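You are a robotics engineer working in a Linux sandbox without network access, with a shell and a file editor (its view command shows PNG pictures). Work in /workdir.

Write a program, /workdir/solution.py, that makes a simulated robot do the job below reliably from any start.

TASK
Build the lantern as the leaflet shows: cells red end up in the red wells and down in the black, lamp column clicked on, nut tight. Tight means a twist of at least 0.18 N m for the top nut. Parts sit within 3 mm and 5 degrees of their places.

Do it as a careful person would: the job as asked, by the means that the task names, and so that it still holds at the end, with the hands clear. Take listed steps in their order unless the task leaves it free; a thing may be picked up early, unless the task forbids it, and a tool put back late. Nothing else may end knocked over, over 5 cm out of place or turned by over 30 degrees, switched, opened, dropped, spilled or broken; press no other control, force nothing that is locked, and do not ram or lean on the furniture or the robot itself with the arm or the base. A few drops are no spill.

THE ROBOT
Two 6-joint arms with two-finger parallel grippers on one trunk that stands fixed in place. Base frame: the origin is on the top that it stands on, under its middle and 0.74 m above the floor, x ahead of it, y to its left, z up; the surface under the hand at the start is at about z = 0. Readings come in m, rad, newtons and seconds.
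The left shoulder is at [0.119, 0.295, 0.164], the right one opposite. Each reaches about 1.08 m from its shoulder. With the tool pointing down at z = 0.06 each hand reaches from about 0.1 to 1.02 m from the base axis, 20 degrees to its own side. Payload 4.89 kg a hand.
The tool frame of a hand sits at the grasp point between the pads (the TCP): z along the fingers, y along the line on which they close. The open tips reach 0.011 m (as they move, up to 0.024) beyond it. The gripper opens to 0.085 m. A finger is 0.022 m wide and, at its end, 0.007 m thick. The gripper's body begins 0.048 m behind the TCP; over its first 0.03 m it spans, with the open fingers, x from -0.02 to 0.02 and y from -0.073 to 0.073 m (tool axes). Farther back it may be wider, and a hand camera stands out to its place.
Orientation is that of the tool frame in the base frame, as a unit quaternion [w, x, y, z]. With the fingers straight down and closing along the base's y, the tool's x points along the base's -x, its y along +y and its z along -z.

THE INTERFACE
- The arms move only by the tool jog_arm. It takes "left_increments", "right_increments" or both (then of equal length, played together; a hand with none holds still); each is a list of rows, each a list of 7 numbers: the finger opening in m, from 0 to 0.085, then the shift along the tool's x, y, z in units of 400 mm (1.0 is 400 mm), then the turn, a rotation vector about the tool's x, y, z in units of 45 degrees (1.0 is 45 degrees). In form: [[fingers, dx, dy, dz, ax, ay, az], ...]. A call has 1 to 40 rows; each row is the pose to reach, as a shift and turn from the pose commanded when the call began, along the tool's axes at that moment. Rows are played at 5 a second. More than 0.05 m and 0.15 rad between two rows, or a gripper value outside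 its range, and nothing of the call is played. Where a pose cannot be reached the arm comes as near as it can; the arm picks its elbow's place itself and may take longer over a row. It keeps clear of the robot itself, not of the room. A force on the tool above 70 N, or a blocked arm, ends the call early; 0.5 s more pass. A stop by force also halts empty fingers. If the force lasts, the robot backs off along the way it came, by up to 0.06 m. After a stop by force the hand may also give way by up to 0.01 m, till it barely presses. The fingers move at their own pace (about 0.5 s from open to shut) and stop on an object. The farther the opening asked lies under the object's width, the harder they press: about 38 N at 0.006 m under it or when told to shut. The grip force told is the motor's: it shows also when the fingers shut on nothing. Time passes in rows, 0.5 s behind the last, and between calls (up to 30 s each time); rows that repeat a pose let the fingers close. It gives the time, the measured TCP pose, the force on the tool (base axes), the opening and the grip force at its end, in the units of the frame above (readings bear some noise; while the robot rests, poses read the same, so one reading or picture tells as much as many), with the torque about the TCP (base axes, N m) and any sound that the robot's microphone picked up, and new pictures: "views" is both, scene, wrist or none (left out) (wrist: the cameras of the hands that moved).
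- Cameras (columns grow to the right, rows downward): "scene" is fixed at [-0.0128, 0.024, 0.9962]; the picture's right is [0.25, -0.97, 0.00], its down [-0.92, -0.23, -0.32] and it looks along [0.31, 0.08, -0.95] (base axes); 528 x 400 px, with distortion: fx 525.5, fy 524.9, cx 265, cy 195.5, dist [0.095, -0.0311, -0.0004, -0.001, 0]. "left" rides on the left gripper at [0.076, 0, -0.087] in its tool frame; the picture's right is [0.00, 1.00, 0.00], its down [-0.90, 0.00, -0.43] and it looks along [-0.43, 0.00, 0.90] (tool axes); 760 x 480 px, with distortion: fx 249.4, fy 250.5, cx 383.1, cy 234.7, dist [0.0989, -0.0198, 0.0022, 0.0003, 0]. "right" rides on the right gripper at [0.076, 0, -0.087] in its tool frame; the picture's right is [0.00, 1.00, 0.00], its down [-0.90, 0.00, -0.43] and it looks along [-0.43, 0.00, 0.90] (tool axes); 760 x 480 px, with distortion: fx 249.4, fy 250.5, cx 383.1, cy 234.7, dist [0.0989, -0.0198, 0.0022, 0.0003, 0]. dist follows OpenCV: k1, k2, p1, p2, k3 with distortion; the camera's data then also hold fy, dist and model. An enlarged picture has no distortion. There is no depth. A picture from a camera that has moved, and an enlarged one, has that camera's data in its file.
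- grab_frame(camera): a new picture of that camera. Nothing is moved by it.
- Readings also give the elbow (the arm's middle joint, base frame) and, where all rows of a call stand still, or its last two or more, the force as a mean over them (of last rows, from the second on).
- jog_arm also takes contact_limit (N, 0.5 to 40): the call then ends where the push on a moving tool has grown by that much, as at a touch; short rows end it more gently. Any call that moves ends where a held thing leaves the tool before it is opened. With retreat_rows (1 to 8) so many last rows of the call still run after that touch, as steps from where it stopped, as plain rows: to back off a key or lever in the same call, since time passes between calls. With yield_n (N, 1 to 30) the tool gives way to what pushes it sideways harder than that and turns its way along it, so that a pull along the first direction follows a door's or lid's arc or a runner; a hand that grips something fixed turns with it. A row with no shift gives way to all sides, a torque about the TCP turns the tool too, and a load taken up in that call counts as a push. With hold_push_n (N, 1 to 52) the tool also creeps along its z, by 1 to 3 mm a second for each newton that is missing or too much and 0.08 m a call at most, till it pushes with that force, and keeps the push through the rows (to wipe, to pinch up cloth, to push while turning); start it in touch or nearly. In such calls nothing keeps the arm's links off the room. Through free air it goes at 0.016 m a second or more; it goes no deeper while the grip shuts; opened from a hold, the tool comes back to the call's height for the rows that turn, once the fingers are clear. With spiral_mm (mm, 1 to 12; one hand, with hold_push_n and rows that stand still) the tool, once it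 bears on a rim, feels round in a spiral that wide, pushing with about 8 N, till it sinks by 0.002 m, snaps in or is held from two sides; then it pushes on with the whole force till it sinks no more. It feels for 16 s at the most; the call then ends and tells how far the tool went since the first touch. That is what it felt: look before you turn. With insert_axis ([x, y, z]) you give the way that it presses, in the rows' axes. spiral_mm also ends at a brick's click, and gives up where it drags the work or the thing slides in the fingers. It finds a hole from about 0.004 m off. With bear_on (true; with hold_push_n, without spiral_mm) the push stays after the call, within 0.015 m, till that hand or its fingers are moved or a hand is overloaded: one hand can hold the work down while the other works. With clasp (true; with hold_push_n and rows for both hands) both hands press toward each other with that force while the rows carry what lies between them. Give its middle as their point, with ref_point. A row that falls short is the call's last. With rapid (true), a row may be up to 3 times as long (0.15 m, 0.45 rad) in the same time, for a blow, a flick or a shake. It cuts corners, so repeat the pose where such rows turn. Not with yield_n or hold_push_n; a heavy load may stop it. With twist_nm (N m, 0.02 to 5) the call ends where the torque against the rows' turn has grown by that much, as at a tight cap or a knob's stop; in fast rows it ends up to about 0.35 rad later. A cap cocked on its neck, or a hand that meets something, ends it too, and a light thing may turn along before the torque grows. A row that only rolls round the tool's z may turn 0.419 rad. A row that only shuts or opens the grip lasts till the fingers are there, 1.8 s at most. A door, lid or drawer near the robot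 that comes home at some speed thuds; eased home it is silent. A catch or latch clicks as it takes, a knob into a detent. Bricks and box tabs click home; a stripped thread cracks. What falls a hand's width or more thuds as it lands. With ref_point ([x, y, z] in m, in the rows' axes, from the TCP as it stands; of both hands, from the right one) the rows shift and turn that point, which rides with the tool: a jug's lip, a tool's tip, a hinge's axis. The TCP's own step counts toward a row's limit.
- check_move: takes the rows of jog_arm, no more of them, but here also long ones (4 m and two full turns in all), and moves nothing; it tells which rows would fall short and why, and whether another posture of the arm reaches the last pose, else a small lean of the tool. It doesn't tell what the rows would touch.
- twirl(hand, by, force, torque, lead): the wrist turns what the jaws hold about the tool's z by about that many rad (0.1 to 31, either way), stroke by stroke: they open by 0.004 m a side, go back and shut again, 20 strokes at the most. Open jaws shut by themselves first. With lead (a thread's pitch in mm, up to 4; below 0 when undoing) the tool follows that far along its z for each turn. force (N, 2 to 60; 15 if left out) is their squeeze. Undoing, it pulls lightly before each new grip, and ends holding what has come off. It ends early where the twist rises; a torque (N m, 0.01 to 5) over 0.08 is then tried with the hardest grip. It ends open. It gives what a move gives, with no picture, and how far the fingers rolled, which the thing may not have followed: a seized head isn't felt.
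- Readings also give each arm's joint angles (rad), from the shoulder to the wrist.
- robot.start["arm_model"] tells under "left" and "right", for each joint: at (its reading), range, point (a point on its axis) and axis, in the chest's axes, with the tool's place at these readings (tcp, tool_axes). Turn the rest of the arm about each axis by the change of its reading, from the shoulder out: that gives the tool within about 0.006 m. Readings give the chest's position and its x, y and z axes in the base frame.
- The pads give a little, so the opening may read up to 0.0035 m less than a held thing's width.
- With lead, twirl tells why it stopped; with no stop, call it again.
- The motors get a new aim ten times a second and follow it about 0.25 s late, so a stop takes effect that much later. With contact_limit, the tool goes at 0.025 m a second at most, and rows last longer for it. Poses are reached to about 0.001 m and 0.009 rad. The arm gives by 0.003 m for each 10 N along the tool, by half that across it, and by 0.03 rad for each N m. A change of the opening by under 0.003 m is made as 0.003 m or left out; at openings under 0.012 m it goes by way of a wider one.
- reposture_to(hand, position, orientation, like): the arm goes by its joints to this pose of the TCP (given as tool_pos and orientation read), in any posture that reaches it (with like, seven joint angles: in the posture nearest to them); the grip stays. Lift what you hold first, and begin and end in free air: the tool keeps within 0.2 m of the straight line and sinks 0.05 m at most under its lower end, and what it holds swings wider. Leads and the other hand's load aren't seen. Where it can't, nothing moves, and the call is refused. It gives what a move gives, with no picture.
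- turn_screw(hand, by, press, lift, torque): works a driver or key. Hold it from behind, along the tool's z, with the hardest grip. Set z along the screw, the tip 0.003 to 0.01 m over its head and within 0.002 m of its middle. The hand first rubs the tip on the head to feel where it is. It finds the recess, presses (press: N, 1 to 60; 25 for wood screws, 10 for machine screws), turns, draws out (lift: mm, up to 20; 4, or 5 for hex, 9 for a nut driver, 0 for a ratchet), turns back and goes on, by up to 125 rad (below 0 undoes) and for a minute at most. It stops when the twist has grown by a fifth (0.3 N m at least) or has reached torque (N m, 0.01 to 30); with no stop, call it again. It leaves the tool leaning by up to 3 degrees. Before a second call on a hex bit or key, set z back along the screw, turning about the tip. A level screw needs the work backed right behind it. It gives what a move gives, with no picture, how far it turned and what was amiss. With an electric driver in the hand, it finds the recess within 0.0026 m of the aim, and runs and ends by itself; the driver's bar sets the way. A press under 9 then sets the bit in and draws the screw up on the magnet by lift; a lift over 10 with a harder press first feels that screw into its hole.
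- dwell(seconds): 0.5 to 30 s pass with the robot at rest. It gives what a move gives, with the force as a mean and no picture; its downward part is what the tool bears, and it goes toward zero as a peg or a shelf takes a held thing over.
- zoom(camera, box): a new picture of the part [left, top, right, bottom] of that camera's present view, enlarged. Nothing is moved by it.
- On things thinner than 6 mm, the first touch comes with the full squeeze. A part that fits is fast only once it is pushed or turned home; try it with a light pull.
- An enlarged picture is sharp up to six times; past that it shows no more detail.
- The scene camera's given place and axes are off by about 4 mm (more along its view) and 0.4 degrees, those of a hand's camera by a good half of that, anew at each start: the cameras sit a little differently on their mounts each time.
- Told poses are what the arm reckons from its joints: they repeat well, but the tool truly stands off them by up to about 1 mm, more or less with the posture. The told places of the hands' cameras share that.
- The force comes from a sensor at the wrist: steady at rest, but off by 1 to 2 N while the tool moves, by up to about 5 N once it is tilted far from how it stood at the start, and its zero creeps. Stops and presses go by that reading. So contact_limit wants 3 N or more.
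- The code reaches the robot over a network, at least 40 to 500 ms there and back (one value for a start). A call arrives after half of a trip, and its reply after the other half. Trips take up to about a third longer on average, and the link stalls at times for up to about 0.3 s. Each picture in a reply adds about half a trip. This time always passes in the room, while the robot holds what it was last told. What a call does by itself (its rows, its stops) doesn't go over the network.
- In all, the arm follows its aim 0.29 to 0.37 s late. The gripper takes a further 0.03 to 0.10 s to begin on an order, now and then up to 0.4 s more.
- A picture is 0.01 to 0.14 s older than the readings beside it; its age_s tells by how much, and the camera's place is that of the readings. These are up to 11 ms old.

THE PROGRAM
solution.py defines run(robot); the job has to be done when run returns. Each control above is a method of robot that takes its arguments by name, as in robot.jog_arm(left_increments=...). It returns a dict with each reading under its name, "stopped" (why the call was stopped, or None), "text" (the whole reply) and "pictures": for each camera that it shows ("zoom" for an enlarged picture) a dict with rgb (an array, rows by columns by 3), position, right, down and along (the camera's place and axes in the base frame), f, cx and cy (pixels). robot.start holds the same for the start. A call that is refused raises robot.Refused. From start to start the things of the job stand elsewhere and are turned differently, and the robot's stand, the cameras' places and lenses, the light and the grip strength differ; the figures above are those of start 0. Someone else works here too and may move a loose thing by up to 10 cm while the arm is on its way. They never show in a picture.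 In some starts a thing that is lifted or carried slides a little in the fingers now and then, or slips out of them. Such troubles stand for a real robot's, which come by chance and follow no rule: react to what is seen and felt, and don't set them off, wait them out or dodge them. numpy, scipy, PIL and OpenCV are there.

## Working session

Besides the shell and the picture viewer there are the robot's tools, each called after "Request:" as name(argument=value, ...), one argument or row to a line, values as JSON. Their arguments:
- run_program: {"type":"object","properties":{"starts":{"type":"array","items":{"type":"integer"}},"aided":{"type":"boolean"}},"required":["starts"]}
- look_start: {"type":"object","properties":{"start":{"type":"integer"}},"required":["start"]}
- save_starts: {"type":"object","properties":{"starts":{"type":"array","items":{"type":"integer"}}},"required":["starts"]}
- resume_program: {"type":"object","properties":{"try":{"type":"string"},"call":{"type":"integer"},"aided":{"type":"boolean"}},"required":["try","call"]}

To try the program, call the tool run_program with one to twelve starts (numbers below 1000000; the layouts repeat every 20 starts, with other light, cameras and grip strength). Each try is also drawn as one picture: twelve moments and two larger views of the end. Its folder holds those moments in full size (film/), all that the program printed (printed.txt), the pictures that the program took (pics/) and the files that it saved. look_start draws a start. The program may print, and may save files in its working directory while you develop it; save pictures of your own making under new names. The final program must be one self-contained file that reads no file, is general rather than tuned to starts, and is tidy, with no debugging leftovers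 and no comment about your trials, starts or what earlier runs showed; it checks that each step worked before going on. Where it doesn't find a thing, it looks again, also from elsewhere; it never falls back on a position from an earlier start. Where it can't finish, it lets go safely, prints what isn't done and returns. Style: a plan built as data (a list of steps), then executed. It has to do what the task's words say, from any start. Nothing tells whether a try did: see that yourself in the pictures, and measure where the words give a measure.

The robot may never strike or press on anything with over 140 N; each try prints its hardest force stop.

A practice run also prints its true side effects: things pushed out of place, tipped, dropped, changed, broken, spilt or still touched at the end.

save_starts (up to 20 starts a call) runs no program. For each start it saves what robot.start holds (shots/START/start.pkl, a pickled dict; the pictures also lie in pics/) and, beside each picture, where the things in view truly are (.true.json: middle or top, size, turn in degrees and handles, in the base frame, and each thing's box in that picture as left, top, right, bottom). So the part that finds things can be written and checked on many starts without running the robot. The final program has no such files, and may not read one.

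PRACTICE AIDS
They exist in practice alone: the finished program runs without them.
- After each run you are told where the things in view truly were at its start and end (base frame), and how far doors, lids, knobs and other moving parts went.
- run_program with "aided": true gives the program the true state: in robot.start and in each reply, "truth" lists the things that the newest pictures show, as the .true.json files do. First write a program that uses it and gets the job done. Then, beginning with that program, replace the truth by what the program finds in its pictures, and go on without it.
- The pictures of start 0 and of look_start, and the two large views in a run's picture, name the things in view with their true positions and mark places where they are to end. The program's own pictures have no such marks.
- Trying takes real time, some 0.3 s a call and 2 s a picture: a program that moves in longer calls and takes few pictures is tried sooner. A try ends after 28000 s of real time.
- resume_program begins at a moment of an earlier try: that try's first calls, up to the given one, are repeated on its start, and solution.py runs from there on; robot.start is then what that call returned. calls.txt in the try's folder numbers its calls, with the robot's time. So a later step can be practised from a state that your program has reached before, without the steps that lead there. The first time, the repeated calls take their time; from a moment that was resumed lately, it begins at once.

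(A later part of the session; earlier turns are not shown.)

View /workdir/m0.png

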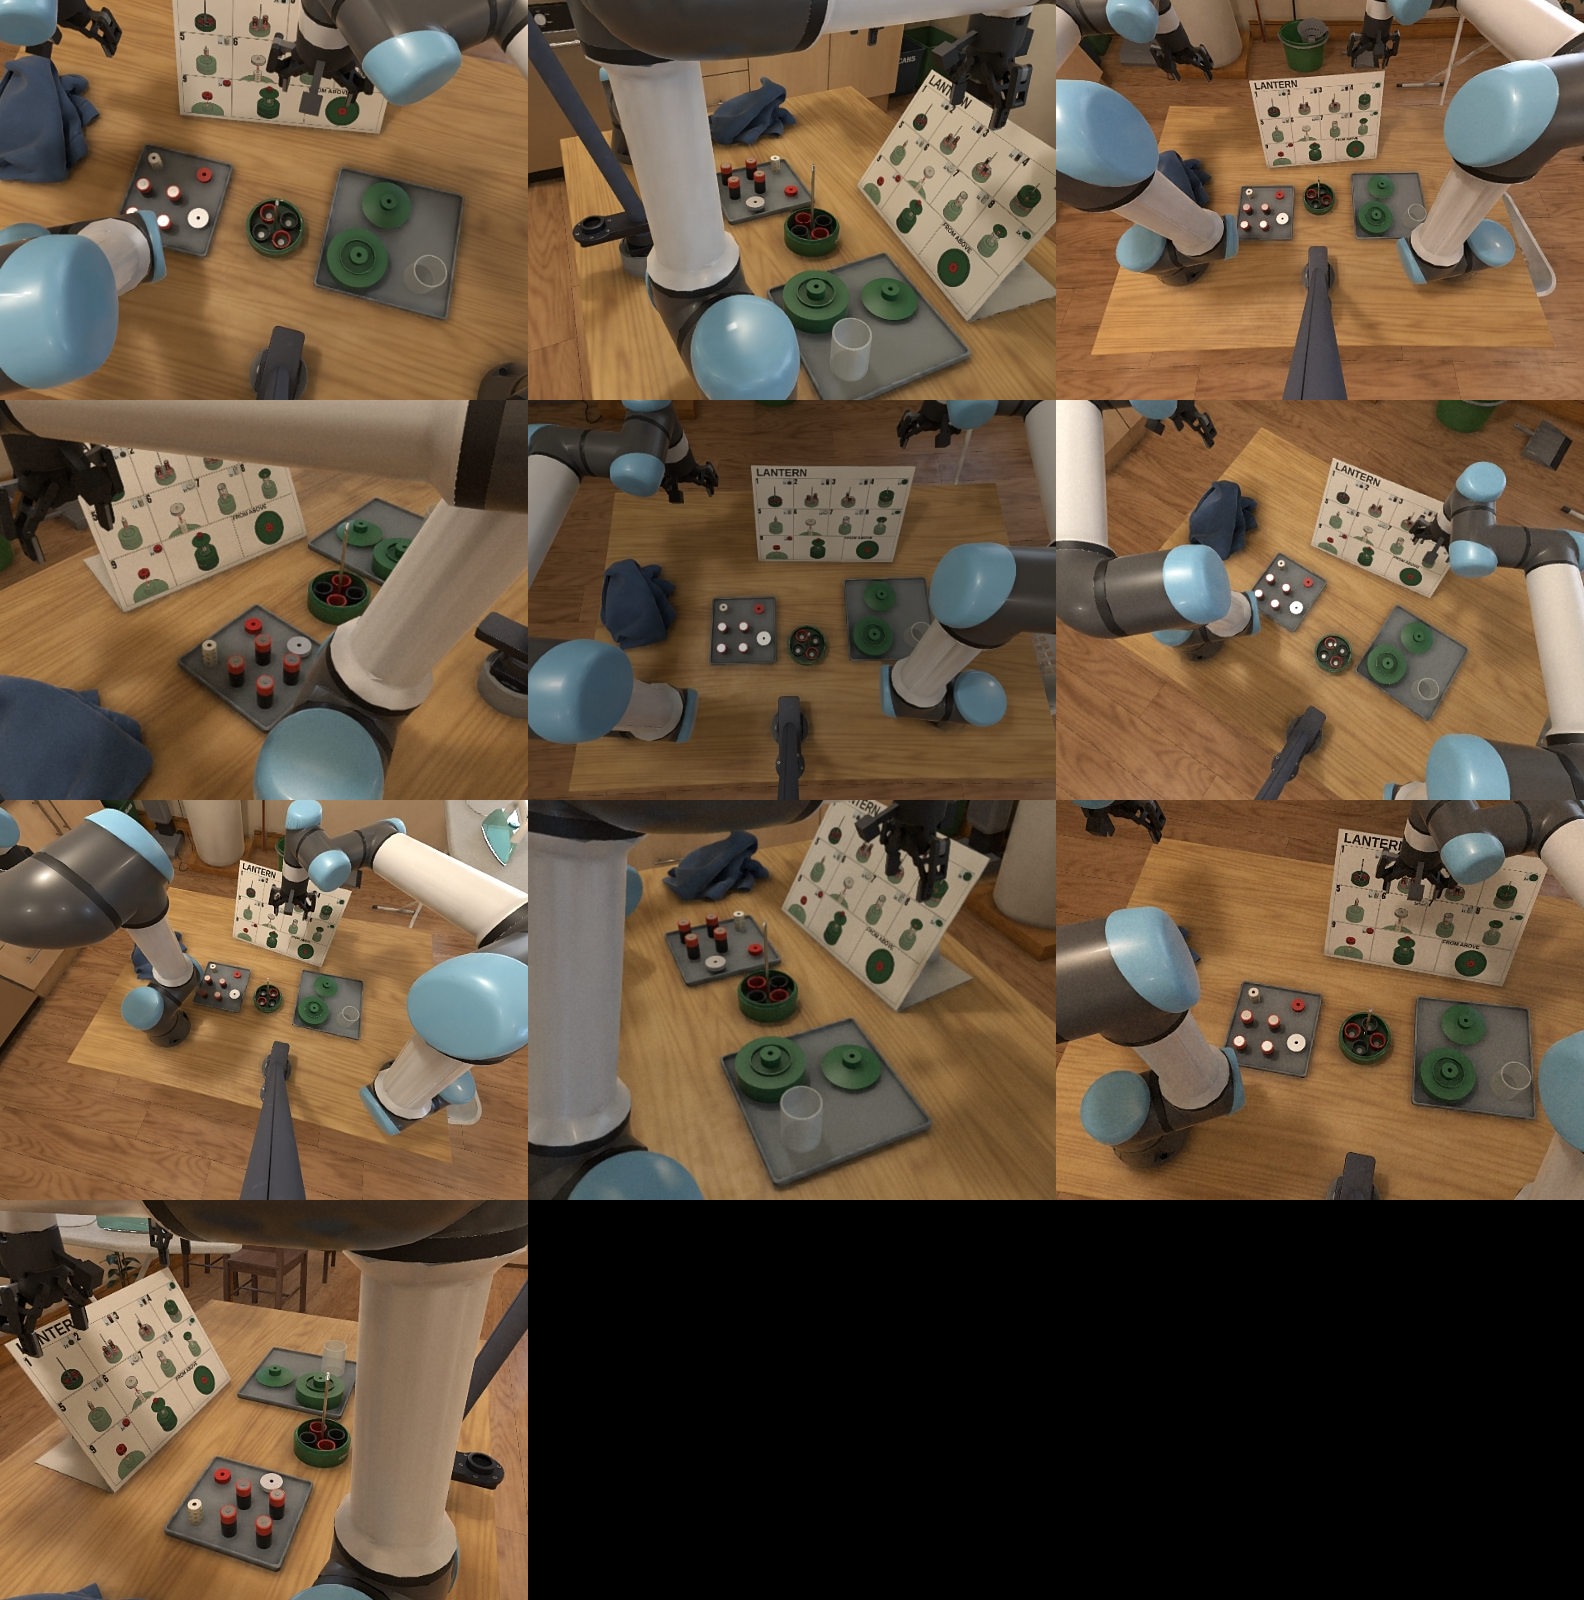

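View /workdir/m1.png

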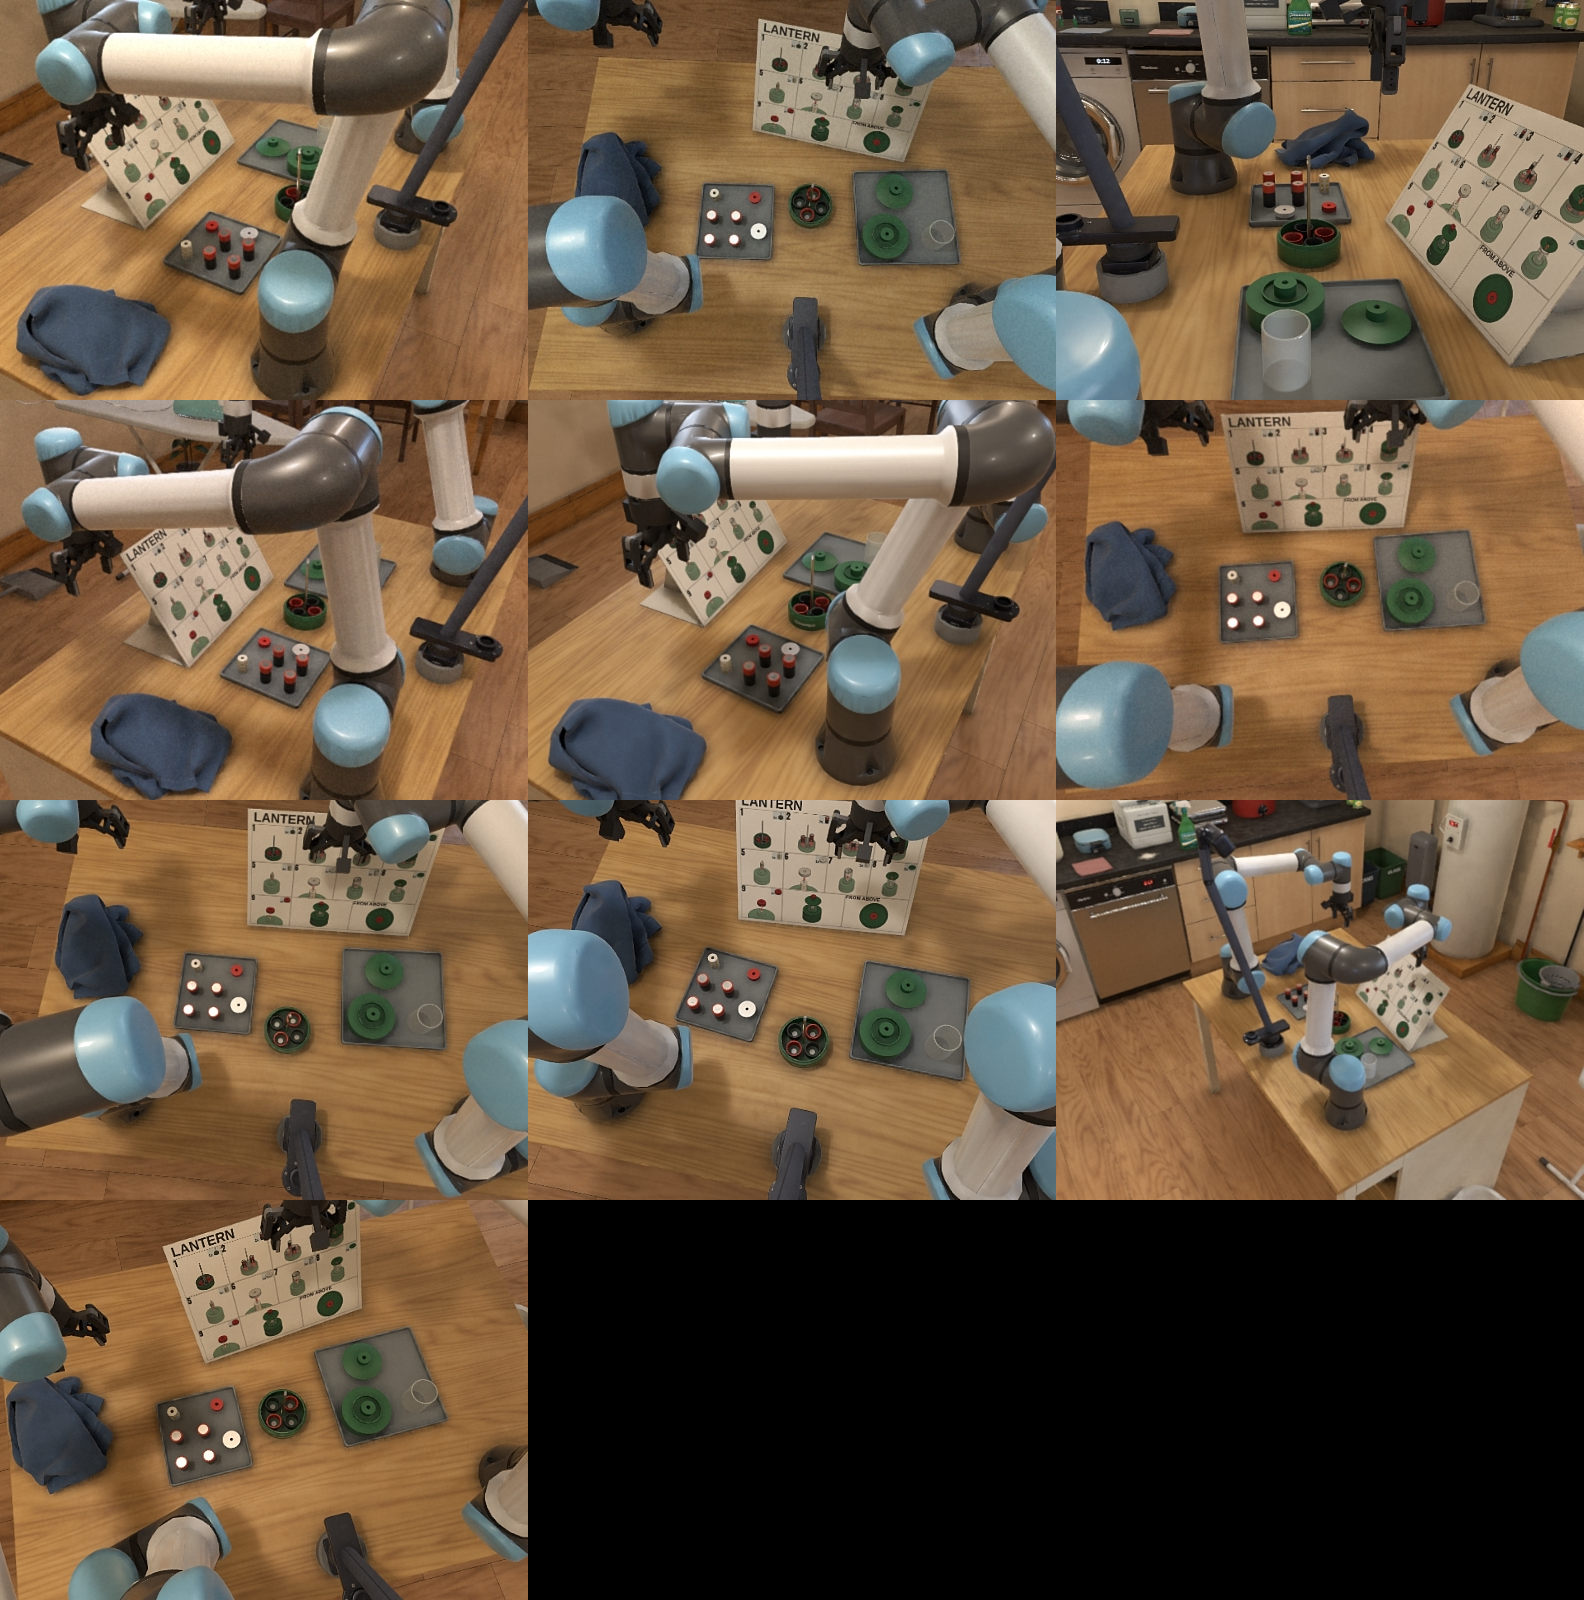

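```bash
cd /workdir; python3 -c "
import json,pickle
for s in range(20):
    T={}
    for c in ['scene','left','right']:
        for t in json.load(open(f'shots/{s}/pics/000_{c}.true.json'))['things']:
            T[(t['name'],tuple(t['centre']))]=t
    d=pickle.load(open(f'shots/{s}/start.pkl','rb'))
    print(s,'L',d['left_tool_pos'],d['left_orientation'],'R',d['right_tool_pos'],'chest',d['chest position'],d['chest axes'][0], 'cam',d['pictures']['scene']['position'], 'f',d['pictures']['left']['f'],d['pictures']['right']['f'], d['pictures']['left']['rgb'].shape)
    print('   ',' | '.join(f\"{k[0].split()[-1]} {k[1][0]:.3f},{k[1][1]:.3f}\"+(f\" y{t['yaw']:.0f}\" if k[0].split()[-1] in('base','leaflet') else '') for k,t in sorted(T.items())))
"; python3 - <<'E'
import json,collections
S=collections.defaultdict(set)
for s in range(20):
    for c in ['scene','left','right']:
        for t in json.load(open(f'/workdir/shots/{s}/pics/000_{c}.true.json'))['things']:
            if 'size' in t: S[t['name']].add((tuple(t['size']),tuple(t['foot_top_z']),t['yaw'] if t['name'] not in('lantern base','lantern leaflet') else 0))
for k,v in S.items(): print(k,v)
E
```

```text
0 L [0.422, 0.4422, 0.2521] [0.0, 0.001, 1.0, 0.0] R [0.386, 0.0469, 0.3381] chest [0.0, -0.0001, 0.164] [1.0, -0.0004, 0.0] cam [-0.0128  0.024   0.9962] f 249.4 249.4 (480, 760, 3)
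    shorts 0.371,0.591 | cover 0.237,-0.092 | tray 0.270,0.280 | tray 0.295,-0.150 | column 0.330,0.335 | base 0.258,0.071 y-7 | cell 0.210,0.275 | cell 0.210,0.335 | cell 0.270,0.275 | cell 0.270,0.335 | globe 0.235,-0.215 | hood 0.361,-0.130 | leaflet 0.579,0.132 y-82 | cone 0.240,0.220 | nut 0.330,0.235
1 L [0.636, 0.3285, 0.2485] [0.0, 0.0, 1.0, 0.0] R [0.5153, -0.2216, 0.3177] chest [0.0001, -0.0, 0.164] [1.0, -0.0004, 0.0] cam [-0.0341 -0.7708  0.6799] f 249.4 249.4 (480, 760, 3)
    shorts 0.371,0.441 | cover 0.237,-0.242 | tray 0.295,-0.300 | column 0.332,0.179 | base 0.310,-0.072 y55 | cell 0.210,0.121 | cell 0.212,0.181 | cell 0.270,0.120 | cell 0.272,0.180 | globe 0.235,-0.365 | hood 0.361,-0.280 | leaflet 0.567,-0.165 y-94 | cone 0.239,0.066 | nut 0.330,0.079
2 L [0.5602, 0.3706, 0.2648] [0.0, 0.001, 1.0, -0.001] R [0.6124, -0.166, 0.2704] chest [0.0, -0.0001, 0.164] [1.0, -0.0004, 0.0] cam [-0.0993 -0.001   0.8405] f 249.4 249.4 (480, 760, 3)
    shorts 0.321,0.491 | cover 0.187,-0.192 | column 0.280,0.235 | base 0.263,-0.005 y-160 | cell 0.160,0.175 | cell 0.160,0.235 | cell 0.220,0.175 | cell 0.220,0.235 | globe 0.186,-0.315 | hood 0.311,-0.229 | leaflet 0.514,-0.010 y-85 | cone 0.190,0.120 | nut 0.280,0.135
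3 L [0.4459, 0.4147, 0.2906] [0.0, 0.0, 1.0, 0.0] R [0.5496, -0.1113, 0.2826] chest [-0.0, 0.0, 0.1641] [1.0, -0.0004, 0.0] cam [-0.0898  0.6559  0.6643] f 249.4 249.4 (480, 760, 3)
    shorts 0.421,0.541 | cover 0.287,-0.142 | tray 0.318,0.224 | tray 0.345,-0.200 | column 0.378,0.279 | base 0.315,0.022 y73 | cell 0.258,0.219 | cell 0.258,0.279 | cell 0.318,0.219 | cell 0.318,0.279 | globe 0.285,-0.265 | hood 0.411,-0.180 | leaflet 0.631,0.078 y-102 | cone 0.288,0.164 | nut 0.378,0.179
4 L [0.559, 0.2261, 0.2796] [0.001, 0.0, 1.0, 0.0] R [0.6793, -0.354, 0.2855] chest [-0.0, 0.0, 0.1641] [1.0, -0.0004, 0.0] cam [ 0.0296 -0.0098  1.0478] f 249.4 249.4 (480, 760, 3)
    shorts 0.371,0.441 | cover 0.237,-0.242 | tray 0.270,0.130 | column 0.330,0.185 | base 0.217,-0.054 y-17 | cell 0.210,0.125 | cell 0.210,0.185 | cell 0.270,0.125 | cell 0.270,0.185 | globe 0.235,-0.365 | hood 0.361,-0.280 | leaflet 0.579,-0.126 y-92 | cone 0.240,0.070 | nut 0.330,0.085
5 L [0.4643, 0.6128, 0.3416] [-0.001, 0.0, 1.0, 0.0] R [0.5595, -0.0342, 0.2533] chest [0.0001, -0.0001, 0.164] [1.0, -0.0004, 0.0] cam [ 8.0800e-02 -1.0000e-04  1.0979e+00] f 249.4 249.4 (480, 760, 3)
    shorts 0.421,0.591 | cover 0.286,-0.098 | tray 0.343,-0.158 | column 0.380,0.335 | base 0.231,0.049 y-177 | cell 0.260,0.275 | cell 0.260,0.335 | cell 0.320,0.275 | cell 0.320,0.335 | globe 0.281,-0.221 | hood 0.409,-0.140 | leaflet 0.618,0.104 y-83 | cone 0.290,0.220 | nut 0.380,0.235
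6 L [0.3132, 0.785, 0.298] [0.0, 0.0, 1.0, 0.0] R [0.4705, 0.0609, 0.2526] chest [-0.0001, 0.0001, 0.1641] [1.0, -0.0004, 0.0] cam [-0.1013  0.014   0.8402] f 249.4 249.4 (480, 760, 3)
    shorts 0.371,0.591 | cover 0.237,-0.092 | tray 0.270,0.280 | tray 0.295,-0.150 | column 0.330,0.335 | base 0.252,0.087 y-83 | cell 0.210,0.275 | cell 0.210,0.335 | cell 0.270,0.275 | cell 0.270,0.335 | globe 0.235,-0.215 | hood 0.361,-0.130 | leaflet 0.581,0.090 y-99 | cone 0.240,0.220 | nut 0.330,0.235
7 L [0.5582, 0.5011, 0.2959] [-0.001, 0.001, 1.0, 0.0] R [0.5585, -0.0556, 0.2527] chest [-0.0001, -0.0002, 0.1641] [1.0, -0.0004, 0.0] cam [ 0.0902 -0.6874  0.6631] f 249.4 249.4 (480, 760, 3)
    shorts 0.421,0.541 | cover 0.287,-0.142 | tray 0.320,0.230 | tray 0.345,-0.200 | column 0.380,0.285 | base 0.349,0.033 y70 | cell 0.260,0.225 | cell 0.260,0.285 | cell 0.320,0.225 | cell 0.320,0.285 | globe 0.285,-0.265 | hood 0.411,-0.180 | leaflet 0.621,0.135 y-82 | cone 0.290,0.170 | nut 0.380,0.185
8 L [0.564, 0.5406, 0.2872] [0.0, 0.001, 1.0, 0.0] R [0.5603, -0.0125, 0.252] chest [0.0, -0.0001, 0.1639] [1.0, -0.0004, 0.0] cam [-0.0799  0.0472  1.0794] f 249.4 249.4 (480, 760, 3)
    shorts 0.421,0.541 | cover 0.278,-0.155 | tray 0.320,0.230 | tray 0.340,-0.209 | column 0.380,0.285 | base 0.329,0.026 y33 | cell 0.260,0.225 | cell 0.260,0.285 | cell 0.320,0.225 | cell 0.320,0.285 | globe 0.284,-0.277 | hood 0.404,-0.184 | leaflet 0.619,-0.058 y-91 | cone 0.290,0.170 | nut 0.380,0.185
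9 L [0.5368, 0.1652, 0.3002] [0.001, 0.0, 1.0, 0.0] R [0.5965, -0.2662, 0.2895] chest [-0.0001, -0.0001, 0.1639] [1.0, -0.0004, 0.0] cam [0.0427 0.6101 0.595 ] f 249.4 249.4 (480, 760, 3)
    shorts 0.371,0.441 | cover 0.237,-0.242 | tray 0.270,0.130 | tray 0.295,-0.300 | column 0.330,0.185 | base 0.185,-0.069 y-104 | cell 0.210,0.125 | cell 0.210,0.185 | cell 0.270,0.125 | cell 0.270,0.185 | globe 0.235,-0.365 | hood 0.361,-0.280 | leaflet 0.575,-0.038 y-95 | cone 0.240,0.070 | nut 0.330,0.085
10 L [0.4747, 0.3673, 0.3022] [0.0, 0.0, 1.0, 0.0] R [0.551, -0.1072, 0.3276] chest [-0.0, -0.0001, 0.1638] [1.0, 0.0, 0.0] cam [-0.1702  0.9434  0.8476] f 249.4 249.4 (480, 760, 3)
    shorts 0.421,0.541 | cover 0.287,-0.142 | tray 0.320,0.230 | tray 0.345,-0.200 | column 0.380,0.285 | base 0.239,0.023 y93 | cell 0.260,0.225 | cell 0.260,0.285 | cell 0.320,0.225 | cell 0.320,0.285 | globe 0.285,-0.265 | hood 0.411,-0.180 | leaflet 0.620,0.047 y-89 | cone 0.290,0.170 | nut 0.380,0.185
11 L [0.5572, 0.3706, 0.3356] [0.0, 0.0, 1.0, 0.0] R [0.4681, -0.0809, 0.3428] chest [-0.0, -0.0002, 0.1641] [1.0, 0.0, 0.0] cam [-0.0184  0.0226  1.0838] f 249.4 249.4 (480, 760, 3)
    shorts 0.371,0.491 | cover 0.234,-0.195 | tray 0.295,-0.250 | column 0.330,0.235 | base 0.311,-0.009 y120 | cell 0.210,0.175 | cell 0.210,0.235 | cell 0.270,0.175 | cell 0.270,0.235 | globe 0.238,-0.318 | hood 0.360,-0.227 | leaflet 0.582,-0.071 y-102 | cone 0.240,0.120 | nut 0.330,0.135
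12 L [0.4901, 0.6003, 0.2473] [0.0, 0.0, 1.0, 0.0] R [0.3863, 0.0418, 0.3111] chest [0.0001, -0.0, 0.1639] [1.0, -0.0004, 0.0] cam [ 0.2181 -0.7365  0.4717] f 249.4 249.4 (480, 760, 3)
    shorts 0.371,0.591 | cover 0.232,-0.102 | tray 0.269,0.274 | tray 0.290,-0.160 | column 0.329,0.329 | base 0.278,0.079 y149 | cell 0.209,0.269 | cell 0.209,0.329 | cell 0.269,0.269 | cell 0.269,0.329 | globe 0.230,-0.225 | hood 0.356,-0.140 | leaflet 0.567,-0.004 y-80 | cone 0.239,0.214 | nut 0.329,0.229
13 L [0.6525, 0.3678, 0.247] [0.0, 0.001, 1.0, 0.0] R [0.6764, -0.2407, 0.2617] chest [-0.0, 0.0002, 0.164] [1.0, -0.0004, 0.0] cam [-0.1029  0.9909  0.8727] f 249.4 249.4 (480, 760, 3)
    shorts 0.421,0.491 | tray 0.341,-0.243 | column 0.380,0.235 | base 0.347,-0.018 y-54 | cell 0.260,0.175 | cell 0.260,0.235 | cell 0.320,0.175 | cell 0.320,0.235 | globe 0.283,-0.310 | hood 0.407,-0.220 | leaflet 0.594,0.078 y-89 | cone 0.290,0.120 | nut 0.380,0.135
14 L [0.4243, 0.4622, 0.3082] [0.0, 0.001, 1.0, 0.0] R [0.4739, 0.0285, 0.2659] chest [0.0002, 0.0, 0.1641] [1.0, -0.0004, 0.0] cam [-0.1576  1.0163  0.8467] f 249.4 249.4 (480, 760, 3)
    shorts 0.421,0.641 | cover 0.278,-0.040 | tray 0.320,0.330 | tray 0.337,-0.098 | column 0.380,0.385 | base 0.317,0.127 y-168 | cell 0.260,0.325 | cell 0.260,0.385 | cell 0.320,0.325 | cell 0.320,0.385 | globe 0.278,-0.164 | hood 0.403,-0.077 | leaflet 0.621,0.089 y-87 | cone 0.290,0.270 | nut 0.380,0.285
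15 L [0.548, 0.2688, 0.3437] [0.001, 0.0, 1.0, 0.0] R [0.55, -0.11, 0.3251] chest [-0.0, -0.0, 0.1639] [1.0, 0.0, 0.0] cam [0.0535 0.0424 1.0403] f 249.4 249.4 (480, 760, 3)
    shorts 0.421,0.491 | cover 0.287,-0.192 | tray 0.320,0.180 | tray 0.345,-0.250 | column 0.380,0.235 | base 0.344,-0.032 y31 | cell 0.260,0.175 | cell 0.260,0.235 | cell 0.320,0.175 | cell 0.320,0.235 | globe 0.285,-0.315 | hood 0.411,-0.230 | leaflet 0.596,-0.002 y-92 | cone 0.290,0.120 | nut 0.380,0.135
16 L [0.5317, 0.4583, 0.3048] [0.0, 0.001, 1.0, 0.0] R [0.5603, -0.0215, 0.2694] chest [-0.0, -0.0001, 0.1638] [1.0, -0.0004, 0.0] cam [0.0311 0.0754 1.0754] f 249.4 249.4 (480, 760, 3)
    shorts 0.421,0.541 | cover 0.289,-0.153 | tray 0.320,0.230 | tray 0.349,-0.209 | column 0.380,0.285 | base 0.238,0.046 y-73 | cell 0.260,0.225 | cell 0.260,0.285 | cell 0.320,0.225 | cell 0.320,0.285 | globe 0.291,-0.276 | hood 0.414,-0.187 | leaflet 0.611,-0.037 y-89 | cone 0.290,0.170 | nut 0.380,0.185
17 L [0.5186, 0.4222, 0.2665] [0.0, 0.0, 1.0, 0.0] R [0.5608, -0.0206, 0.2687] chest [0.0001, -0.0001, 0.1639] [1.0, -0.0004, 0.0] cam [-0.0711 -0.0088  1.0074] f 249.4 249.4 (480, 760, 3)
    shorts 0.421,0.541 | cover 0.287,-0.142 | tray 0.320,0.231 | tray 0.345,-0.200 | column 0.385,0.279 | base 0.233,0.031 y-81 | cell 0.260,0.232 | cell 0.266,0.291 | cell 0.320,0.226 | cell 0.326,0.285 | globe 0.285,-0.265 | hood 0.411,-0.180 | leaflet 0.638,0.055 y-85 | cone 0.284,0.174 | nut 0.375,0.180
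18 L [0.4986, 0.2577, 0.2963] [0.0, 0.001, 1.0, 0.0] R [0.5405, -0.1506, 0.3156] chest [0.0001, 0.0001, 0.164] [1.0, -0.0004, 0.0] cam [-0.68   -1.4004  1.4983] f 249.4 249.4 (480, 760, 3)
    shorts 0.371,0.491 | cover 0.237,-0.192 | tray 0.270,0.180 | tray 0.295,-0.250 | column 0.330,0.235 | base 0.292,-0.028 y177 | cell 0.210,0.175 | cell 0.210,0.235 | cell 0.270,0.175 | cell 0.270,0.235 | globe 0.235,-0.315 | hood 0.361,-0.230 | leaflet 0.556,-0.112 y-96 | cone 0.240,0.120 | nut 0.330,0.135
19 L [0.4616, 0.3924, 0.2923] [0.001, 0.001, 1.0, 0.0] R [0.5599, -0.0445, 0.3142] chest [-0.0, 0.0001, 0.164] [1.0, -0.0004, 0.0] cam [0.0701 0.1514 1.0038] f 249.4 249.4 (480, 760, 3)
    shorts 0.421,0.541 | cover 0.279,-0.145 | tray 0.320,0.230 | tray 0.338,-0.201 | column 0.380,0.285 | base 0.321,0.042 y-101 | cell 0.260,0.225 | cell 0.260,0.285 | cell 0.320,0.225 | cell 0.320,0.285 | globe 0.279,-0.268 | hood 0.403,-0.180 | leaflet 0.614,-0.006 y-83 | cone 0.290,0.170 | nut 0.380,0.185
lantern base {((0.112, 0.112, 0.181), (0.0, 0.181), 0)}
lantern cell {((0.026, 0.026, 0.05), (0.006, 0.056), -180.0), ((0.026, 0.026, 0.05), (0.006, 0.056), 179.0), ((0.026, 0.026, 0.05), (0.006, 0.056), 174.0), ((0.026, 0.026, 0.05), (0.006, 0.056), 180.0)}
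cell cover {((0.112, 0.112, 0.052), (0.006, 0.058), 178.0), ((0.112, 0.112, 0.052), (0.006, 0.058), -176.0), ((0.112, 0.112, 0.052), (0.006, 0.058), -179.0), ((0.112, 0.112, 0.052), (0.006, 0.058), 180.0), ((0.112, 0.112, 0.052), (0.006, 0.058), -180.0), ((0.112, 0.112, 0.052), (0.006, 0.058), -177.0), ((0.112, 0.112, 0.052), (0.006, 0.058), -178.0)}
reflector cone {((0.04, 0.04, 0.016), (0.006, 0.022), 174.0), ((0.04, 0.04, 0.016), (0.006, 0.022), 179.0), ((0.04, 0.04, 0.016), (0.006, 0.022), 180.0), ((0.04, 0.04, 0.016), (0.006, 0.022), -180.0)}
lantern globe {((0.058, 0.057, 0.075), (0.006, 0.081), -178.0), ((0.058, 0.057, 0.075), (0.006, 0.081), 178.0), ((0.058, 0.057, 0.075), (0.006, 0.081), -179.0), ((0.058, 0.057, 0.075), (0.006, 0.081), -180.0), ((0.058, 0.057, 0.075), (0.006, 0.081), -176.0), ((0.058, 0.057, 0.075), (0.006, 0.081), -177.0), ((0.058, 0.057, 0.075), (0.006, 0.081), 180.0)}
lantern hood {((0.096, 0.094, 0.031), (0.006, 0.037), 180.0), ((0.096, 0.094, 0.031), (0.006, 0.037), -180.0), ((0.096, 0.094, 0.031), (0.006, 0.037), -177.0), ((0.096, 0.094, 0.031), (0.006, 0.037), -178.0), ((0.096, 0.094, 0.031), (0.006, 0.037), 178.0), ((0.096, 0.094, 0.031), (0.006, 0.037), -176.0), ((0.096, 0.094, 0.031), (0.006, 0.037), -179.0)}
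lamp column {((0.022, 0.021, 0.04), (0.006, 0.046), 180.0), ((0.022, 0.021, 0.04), (0.006, 0.046), -180.0), ((0.022, 0.021, 0.04), (0.006, 0.046), 179.0), ((0.022, 0.021, 0.04), (0.006, 0.046), 174.0)}
top nut {((0.03, 0.03, 0.015), (0.006, 0.021), -180.0), ((0.03, 0.03, 0.015), (0.006, 0.021), 179.0), ((0.03, 0.03, 0.015), (0.006, 0.021), 180.0), ((0.03, 0.03, 0.015), (0.006, 0.021), 174.0)}
lantern leaflet {((0.42, 0.193, 0.265), (0.0, 0.265), 0)}
cell tray {((0.19, 0.2, 0.014), (0.0, 0.014), -96.0), ((0.19, 0.2, 0.014), (0.0, 0.014), -90.0)}
globe tray {((0.25, 0.25, 0.014), (0.0, 0.014), -88.0), ((0.25, 0.25, 0.014), (0.0, 0.014), -92.0), ((0.25, 0.25, 0.014), (0.0, 0.014), -89.0), ((0.25, 0.25, 0.014), (0.0, 0.014), -86.0), ((0.25, 0.25, 0.014), (0.0, 0.014), -87.0), ((0.25, 0.25, 0.014), (0.0, 0.014), -90.0)}
```

Request:
look_start(
  start=12,
)

```text
t: 0.0
left_tool_pos: [0.4901, 0.6003, 0.2473]
left_orientation: [0.0, 0.0, 1.0, 0.0]
left_contact_force: [0.0, 0.0, 0.0]
left_torque: [0.0, 0.0, 0.0]
left_finger_gap: 0.0852
left_grasp_force: 0.0
left_joint angles: [-0.689, -0.077, 0.0, 1.902, 1.826, 1.569, -0.689]
left_elbow: [0.039, 0.3942, 0.5882]
right_tool_pos: [0.3863, 0.0418, 0.3111]
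right_orientation: [0.0, 0.0, 1.0, 0.0]
right_contact_force: [0.0, 0.0, 0.0]
right_torque: [0.0, 0.0, 0.0]
right_finger_gap: 0.0852
right_grasp_force: 0.0
right_joint angles: [0.717, 0.138, 0.0, 1.515, 1.655, 1.571, 0.717]
right_elbow: [0.0989, -0.376, 0.5849]
chest position: [0.0001, -0.0, 0.1639]
chest axes: [[1.0, -0.0004, 0.0], [0.0004, 1.0, 0.0], [0.0, 0.0, 1.0]]
pictures: runs/002_start12/pics/000_scene.png, runs/002_start12/pics/000_right.png, runs/002_start12/pics/000_left.png
```

View /workdir/runs/002_start12/pics/000_scene.png

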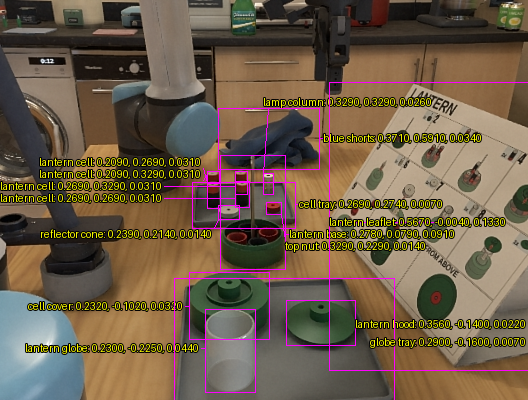

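```bash
cd /workdir; cat > solution.py <<'E'
import numpy as np
from PIL import Image
def run(robot):
    for i,box in enumerate([[170,5,270,80],[260,5,360,80],[170,60,270,135],[260,60,360,135]]):
        r=robot.zoom(camera='scene',box=box)
        p=r['pictures']['zoom']
        print(r['text'], p['rgb'].shape, {k:v for k,v in p.items() if k!='rgb'})
E
```

```text
(no output)
```

Request:
run_program(
  starts=[15],
)

```text
start 15: the program ran to its end; ended at 2 s after 4 calls; force stops 0; side effects: none; picture: runs/003_start15/film.png
truly, at the start (base frame, m): lantern base middle [0.344, -0.032, 0.091], turned 31.0 degrees; lantern cell middle [0.26, 0.235, 0.031], turned -180.0 degrees; lantern cell middle [0.26, 0.175, 0.031], turned -180.0 degrees; lantern cell middle [0.32, 0.235, 0.031], turned -180.0 degrees; lantern cell middle [0.32, 0.175, 0.031], turned -180.0 degrees; cell cover middle [0.287, -0.192, 0.032], turned 180.0 degrees; reflector cone middle [0.29, 0.12, 0.014], turned -180.0 degrees; lantern globe middle [0.285, -0.315, 0.044], turned 180.0 degrees; lantern hood middle [0.411, -0.23, 0.022], turned 180.0 degrees; lamp column middle [0.38, 0.235, 0.026], turned -180.0 degrees; top nut middle [0.38, 0.135, 0.014], turned -180.0 degrees; lantern leaflet middle [0.596, -0.002, 0.133], turned -92.0 degrees; blue shorts middle [0.421, 0.491, 0.034], its own corners (two of the hem, then the upper outer ends) [[0.431, 0.537, 0.001], [0.302, 0.528, 0.001], [0.303, 0.424, 0.005], [0.451, 0.398, 0.002]], the middle of its top edge [0.345, 0.471, 0.001], 18% lying open; globe tray middle [0.345, -0.25, 0.007], turned -90.0 degrees; cell tray middle [0.32, 0.18, 0.007], turned -90.0 degrees
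truly, at the end (base frame, m): lantern base middle [0.344, -0.032, 0.091], turned 31.0 degrees; lantern cell middle [0.26, 0.235, 0.031], turned -180.0 degrees; lantern cell middle [0.26, 0.175, 0.031], turned -180.0 degrees; lantern cell middle [0.32, 0.235, 0.031], turned -180.0 degrees; lantern cell middle [0.32, 0.175, 0.031], turned -180.0 degrees; cell cover middle [0.287, -0.192, 0.032], turned 180.0 degrees; reflector cone middle [0.29, 0.12, 0.014], turned -180.0 degrees; lantern globe middle [0.285, -0.315, 0.044], turned 180.0 degrees; lantern hood middle [0.411, -0.23, 0.022], turned 180.0 degrees; lamp column middle [0.38, 0.235, 0.026], turned -180.0 degrees; top nut middle [0.38, 0.135, 0.014], turned -180.0 degrees; lantern leaflet middle [0.596, -0.002, 0.133], turned -92.0 degrees; blue shorts middle [0.421, 0.491, 0.034], its own corners (two of the hem, then the upper outer ends) [[0.431, 0.537, 0.001], [0.302, 0.528, 0.001], [0.303, 0.424, 0.005], [0.451, 0.398, 0.002]], the middle of its top edge [0.345, 0.471, 0.001], 18% lying open; globe tray middle [0.345, -0.25, 0.007], turned -90.0 degrees; cell tray middle [0.32, 0.18, 0.007], turned -90.0 degrees
5.34 times; it has an f, cx and cy of its own (399, 528, 3) {'position': array([0.0535, 0.0424, 1.0403]), 'right': array([-0.0711, -0.9975,  0.    ]), 'down': array([-0.9625,  0.0686, -0.2624]), 'along': array([ 0.2617, -0.0187, -0.965 ]), 'f': 2275.4, 'cx': 501.3, 'cy': 1005.4, 'age_s': 0.086}
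5.33 times; it has an f, cx and cy of its own (399, 528, 3) {'position': array([0.0535, 0.0424, 1.0403]), 'right': array([-0.0711, -0.9975,  0.    ]), 'down': array([-0.9625,  0.0686, -0.2624]), 'along': array([ 0.2617, -0.0187, -0.965 ]), 'f': 2271.6, 'cx': 26.4, 'cy': 1004.1, 'age_s': 0.073}
5.32 times; it has an f, cx and cy of its own (399, 528, 3) {'position': array([0.0535, 0.0424, 1.0403]), 'right': array([-0.0711, -0.9975,  0.    ]), 'down': array([-0.9625,  0.0686, -0.2624]), 'along': array([ 0.2617, -0.0187, -0.965 ]), 'f': 2266.1, 'cx': 501.5, 'cy': 716.9, 'age_s': 0.073}
5.31 times; it has an f, cx and cy of its own (399, 528, 3) {'position': array([0.0535, 0.0424, 1.0403]), 'right': array([-0.0711, -0.9975,  0.    ]), 'down': array([-0.9625,  0.0686, -0.2624]), 'along': array([ 0.2617, -0.0187, -0.965 ]), 'f': 2262.3, 'cx': 26.3, 'cy': 716.1, 'age_s': 0.093}
```

```bash
cd /workdir; ls -R runs/003_start15; cat > mont.py <<'E'
import sys
from PIL import Image
def mont(files,out,cols,scale=1.0):
    ims=[Image.open(f).convert('RGB') for f in files]
    ims=[i.resize((int(i.width*scale),int(i.height*scale)),Image.LANCZOS) if scale!=1 else i for i in ims]
    w=max(i.width for i in ims);h=max(i.height for i in ims)
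    im=Image.new('RGB',(w*cols,h*((len(ims)+cols-1)//cols)))
    for k,i in enumerate(ims): im.paste(i,(w*(k%cols),h*(k//cols)))
    im.save(out)
if __name__=='__main__':
    mont(sys.argv[4:],sys.argv[1],int(sys.argv[2]),float(sys.argv[3]))
E
python3 mont.py m.png 2 1.4 runs/003_start15/pics/*zoom*.png
```

```text
runs/003_start15:
calls.txt
film
film.png
pics
printed.txt
solution.py

runs/003_start15/film:
00_0s.png
01_0s.png
02_0s.png
03_0s.png
04_0s.png
05_0s.png
06_2s.png
07_2s.png
08_2s.png
09_2s.png
10_2s.png
11_2s.png

runs/003_start15/pics:
000_left.json
000_left.png
000_right.json
000_right.png
000_scene.json
000_scene.png
001_zoom.json
001_zoom.png
002_zoom.json
002_zoom.png
003_zoom.json
003_zoom.png
004_zoom.json
004_zoom.png
```

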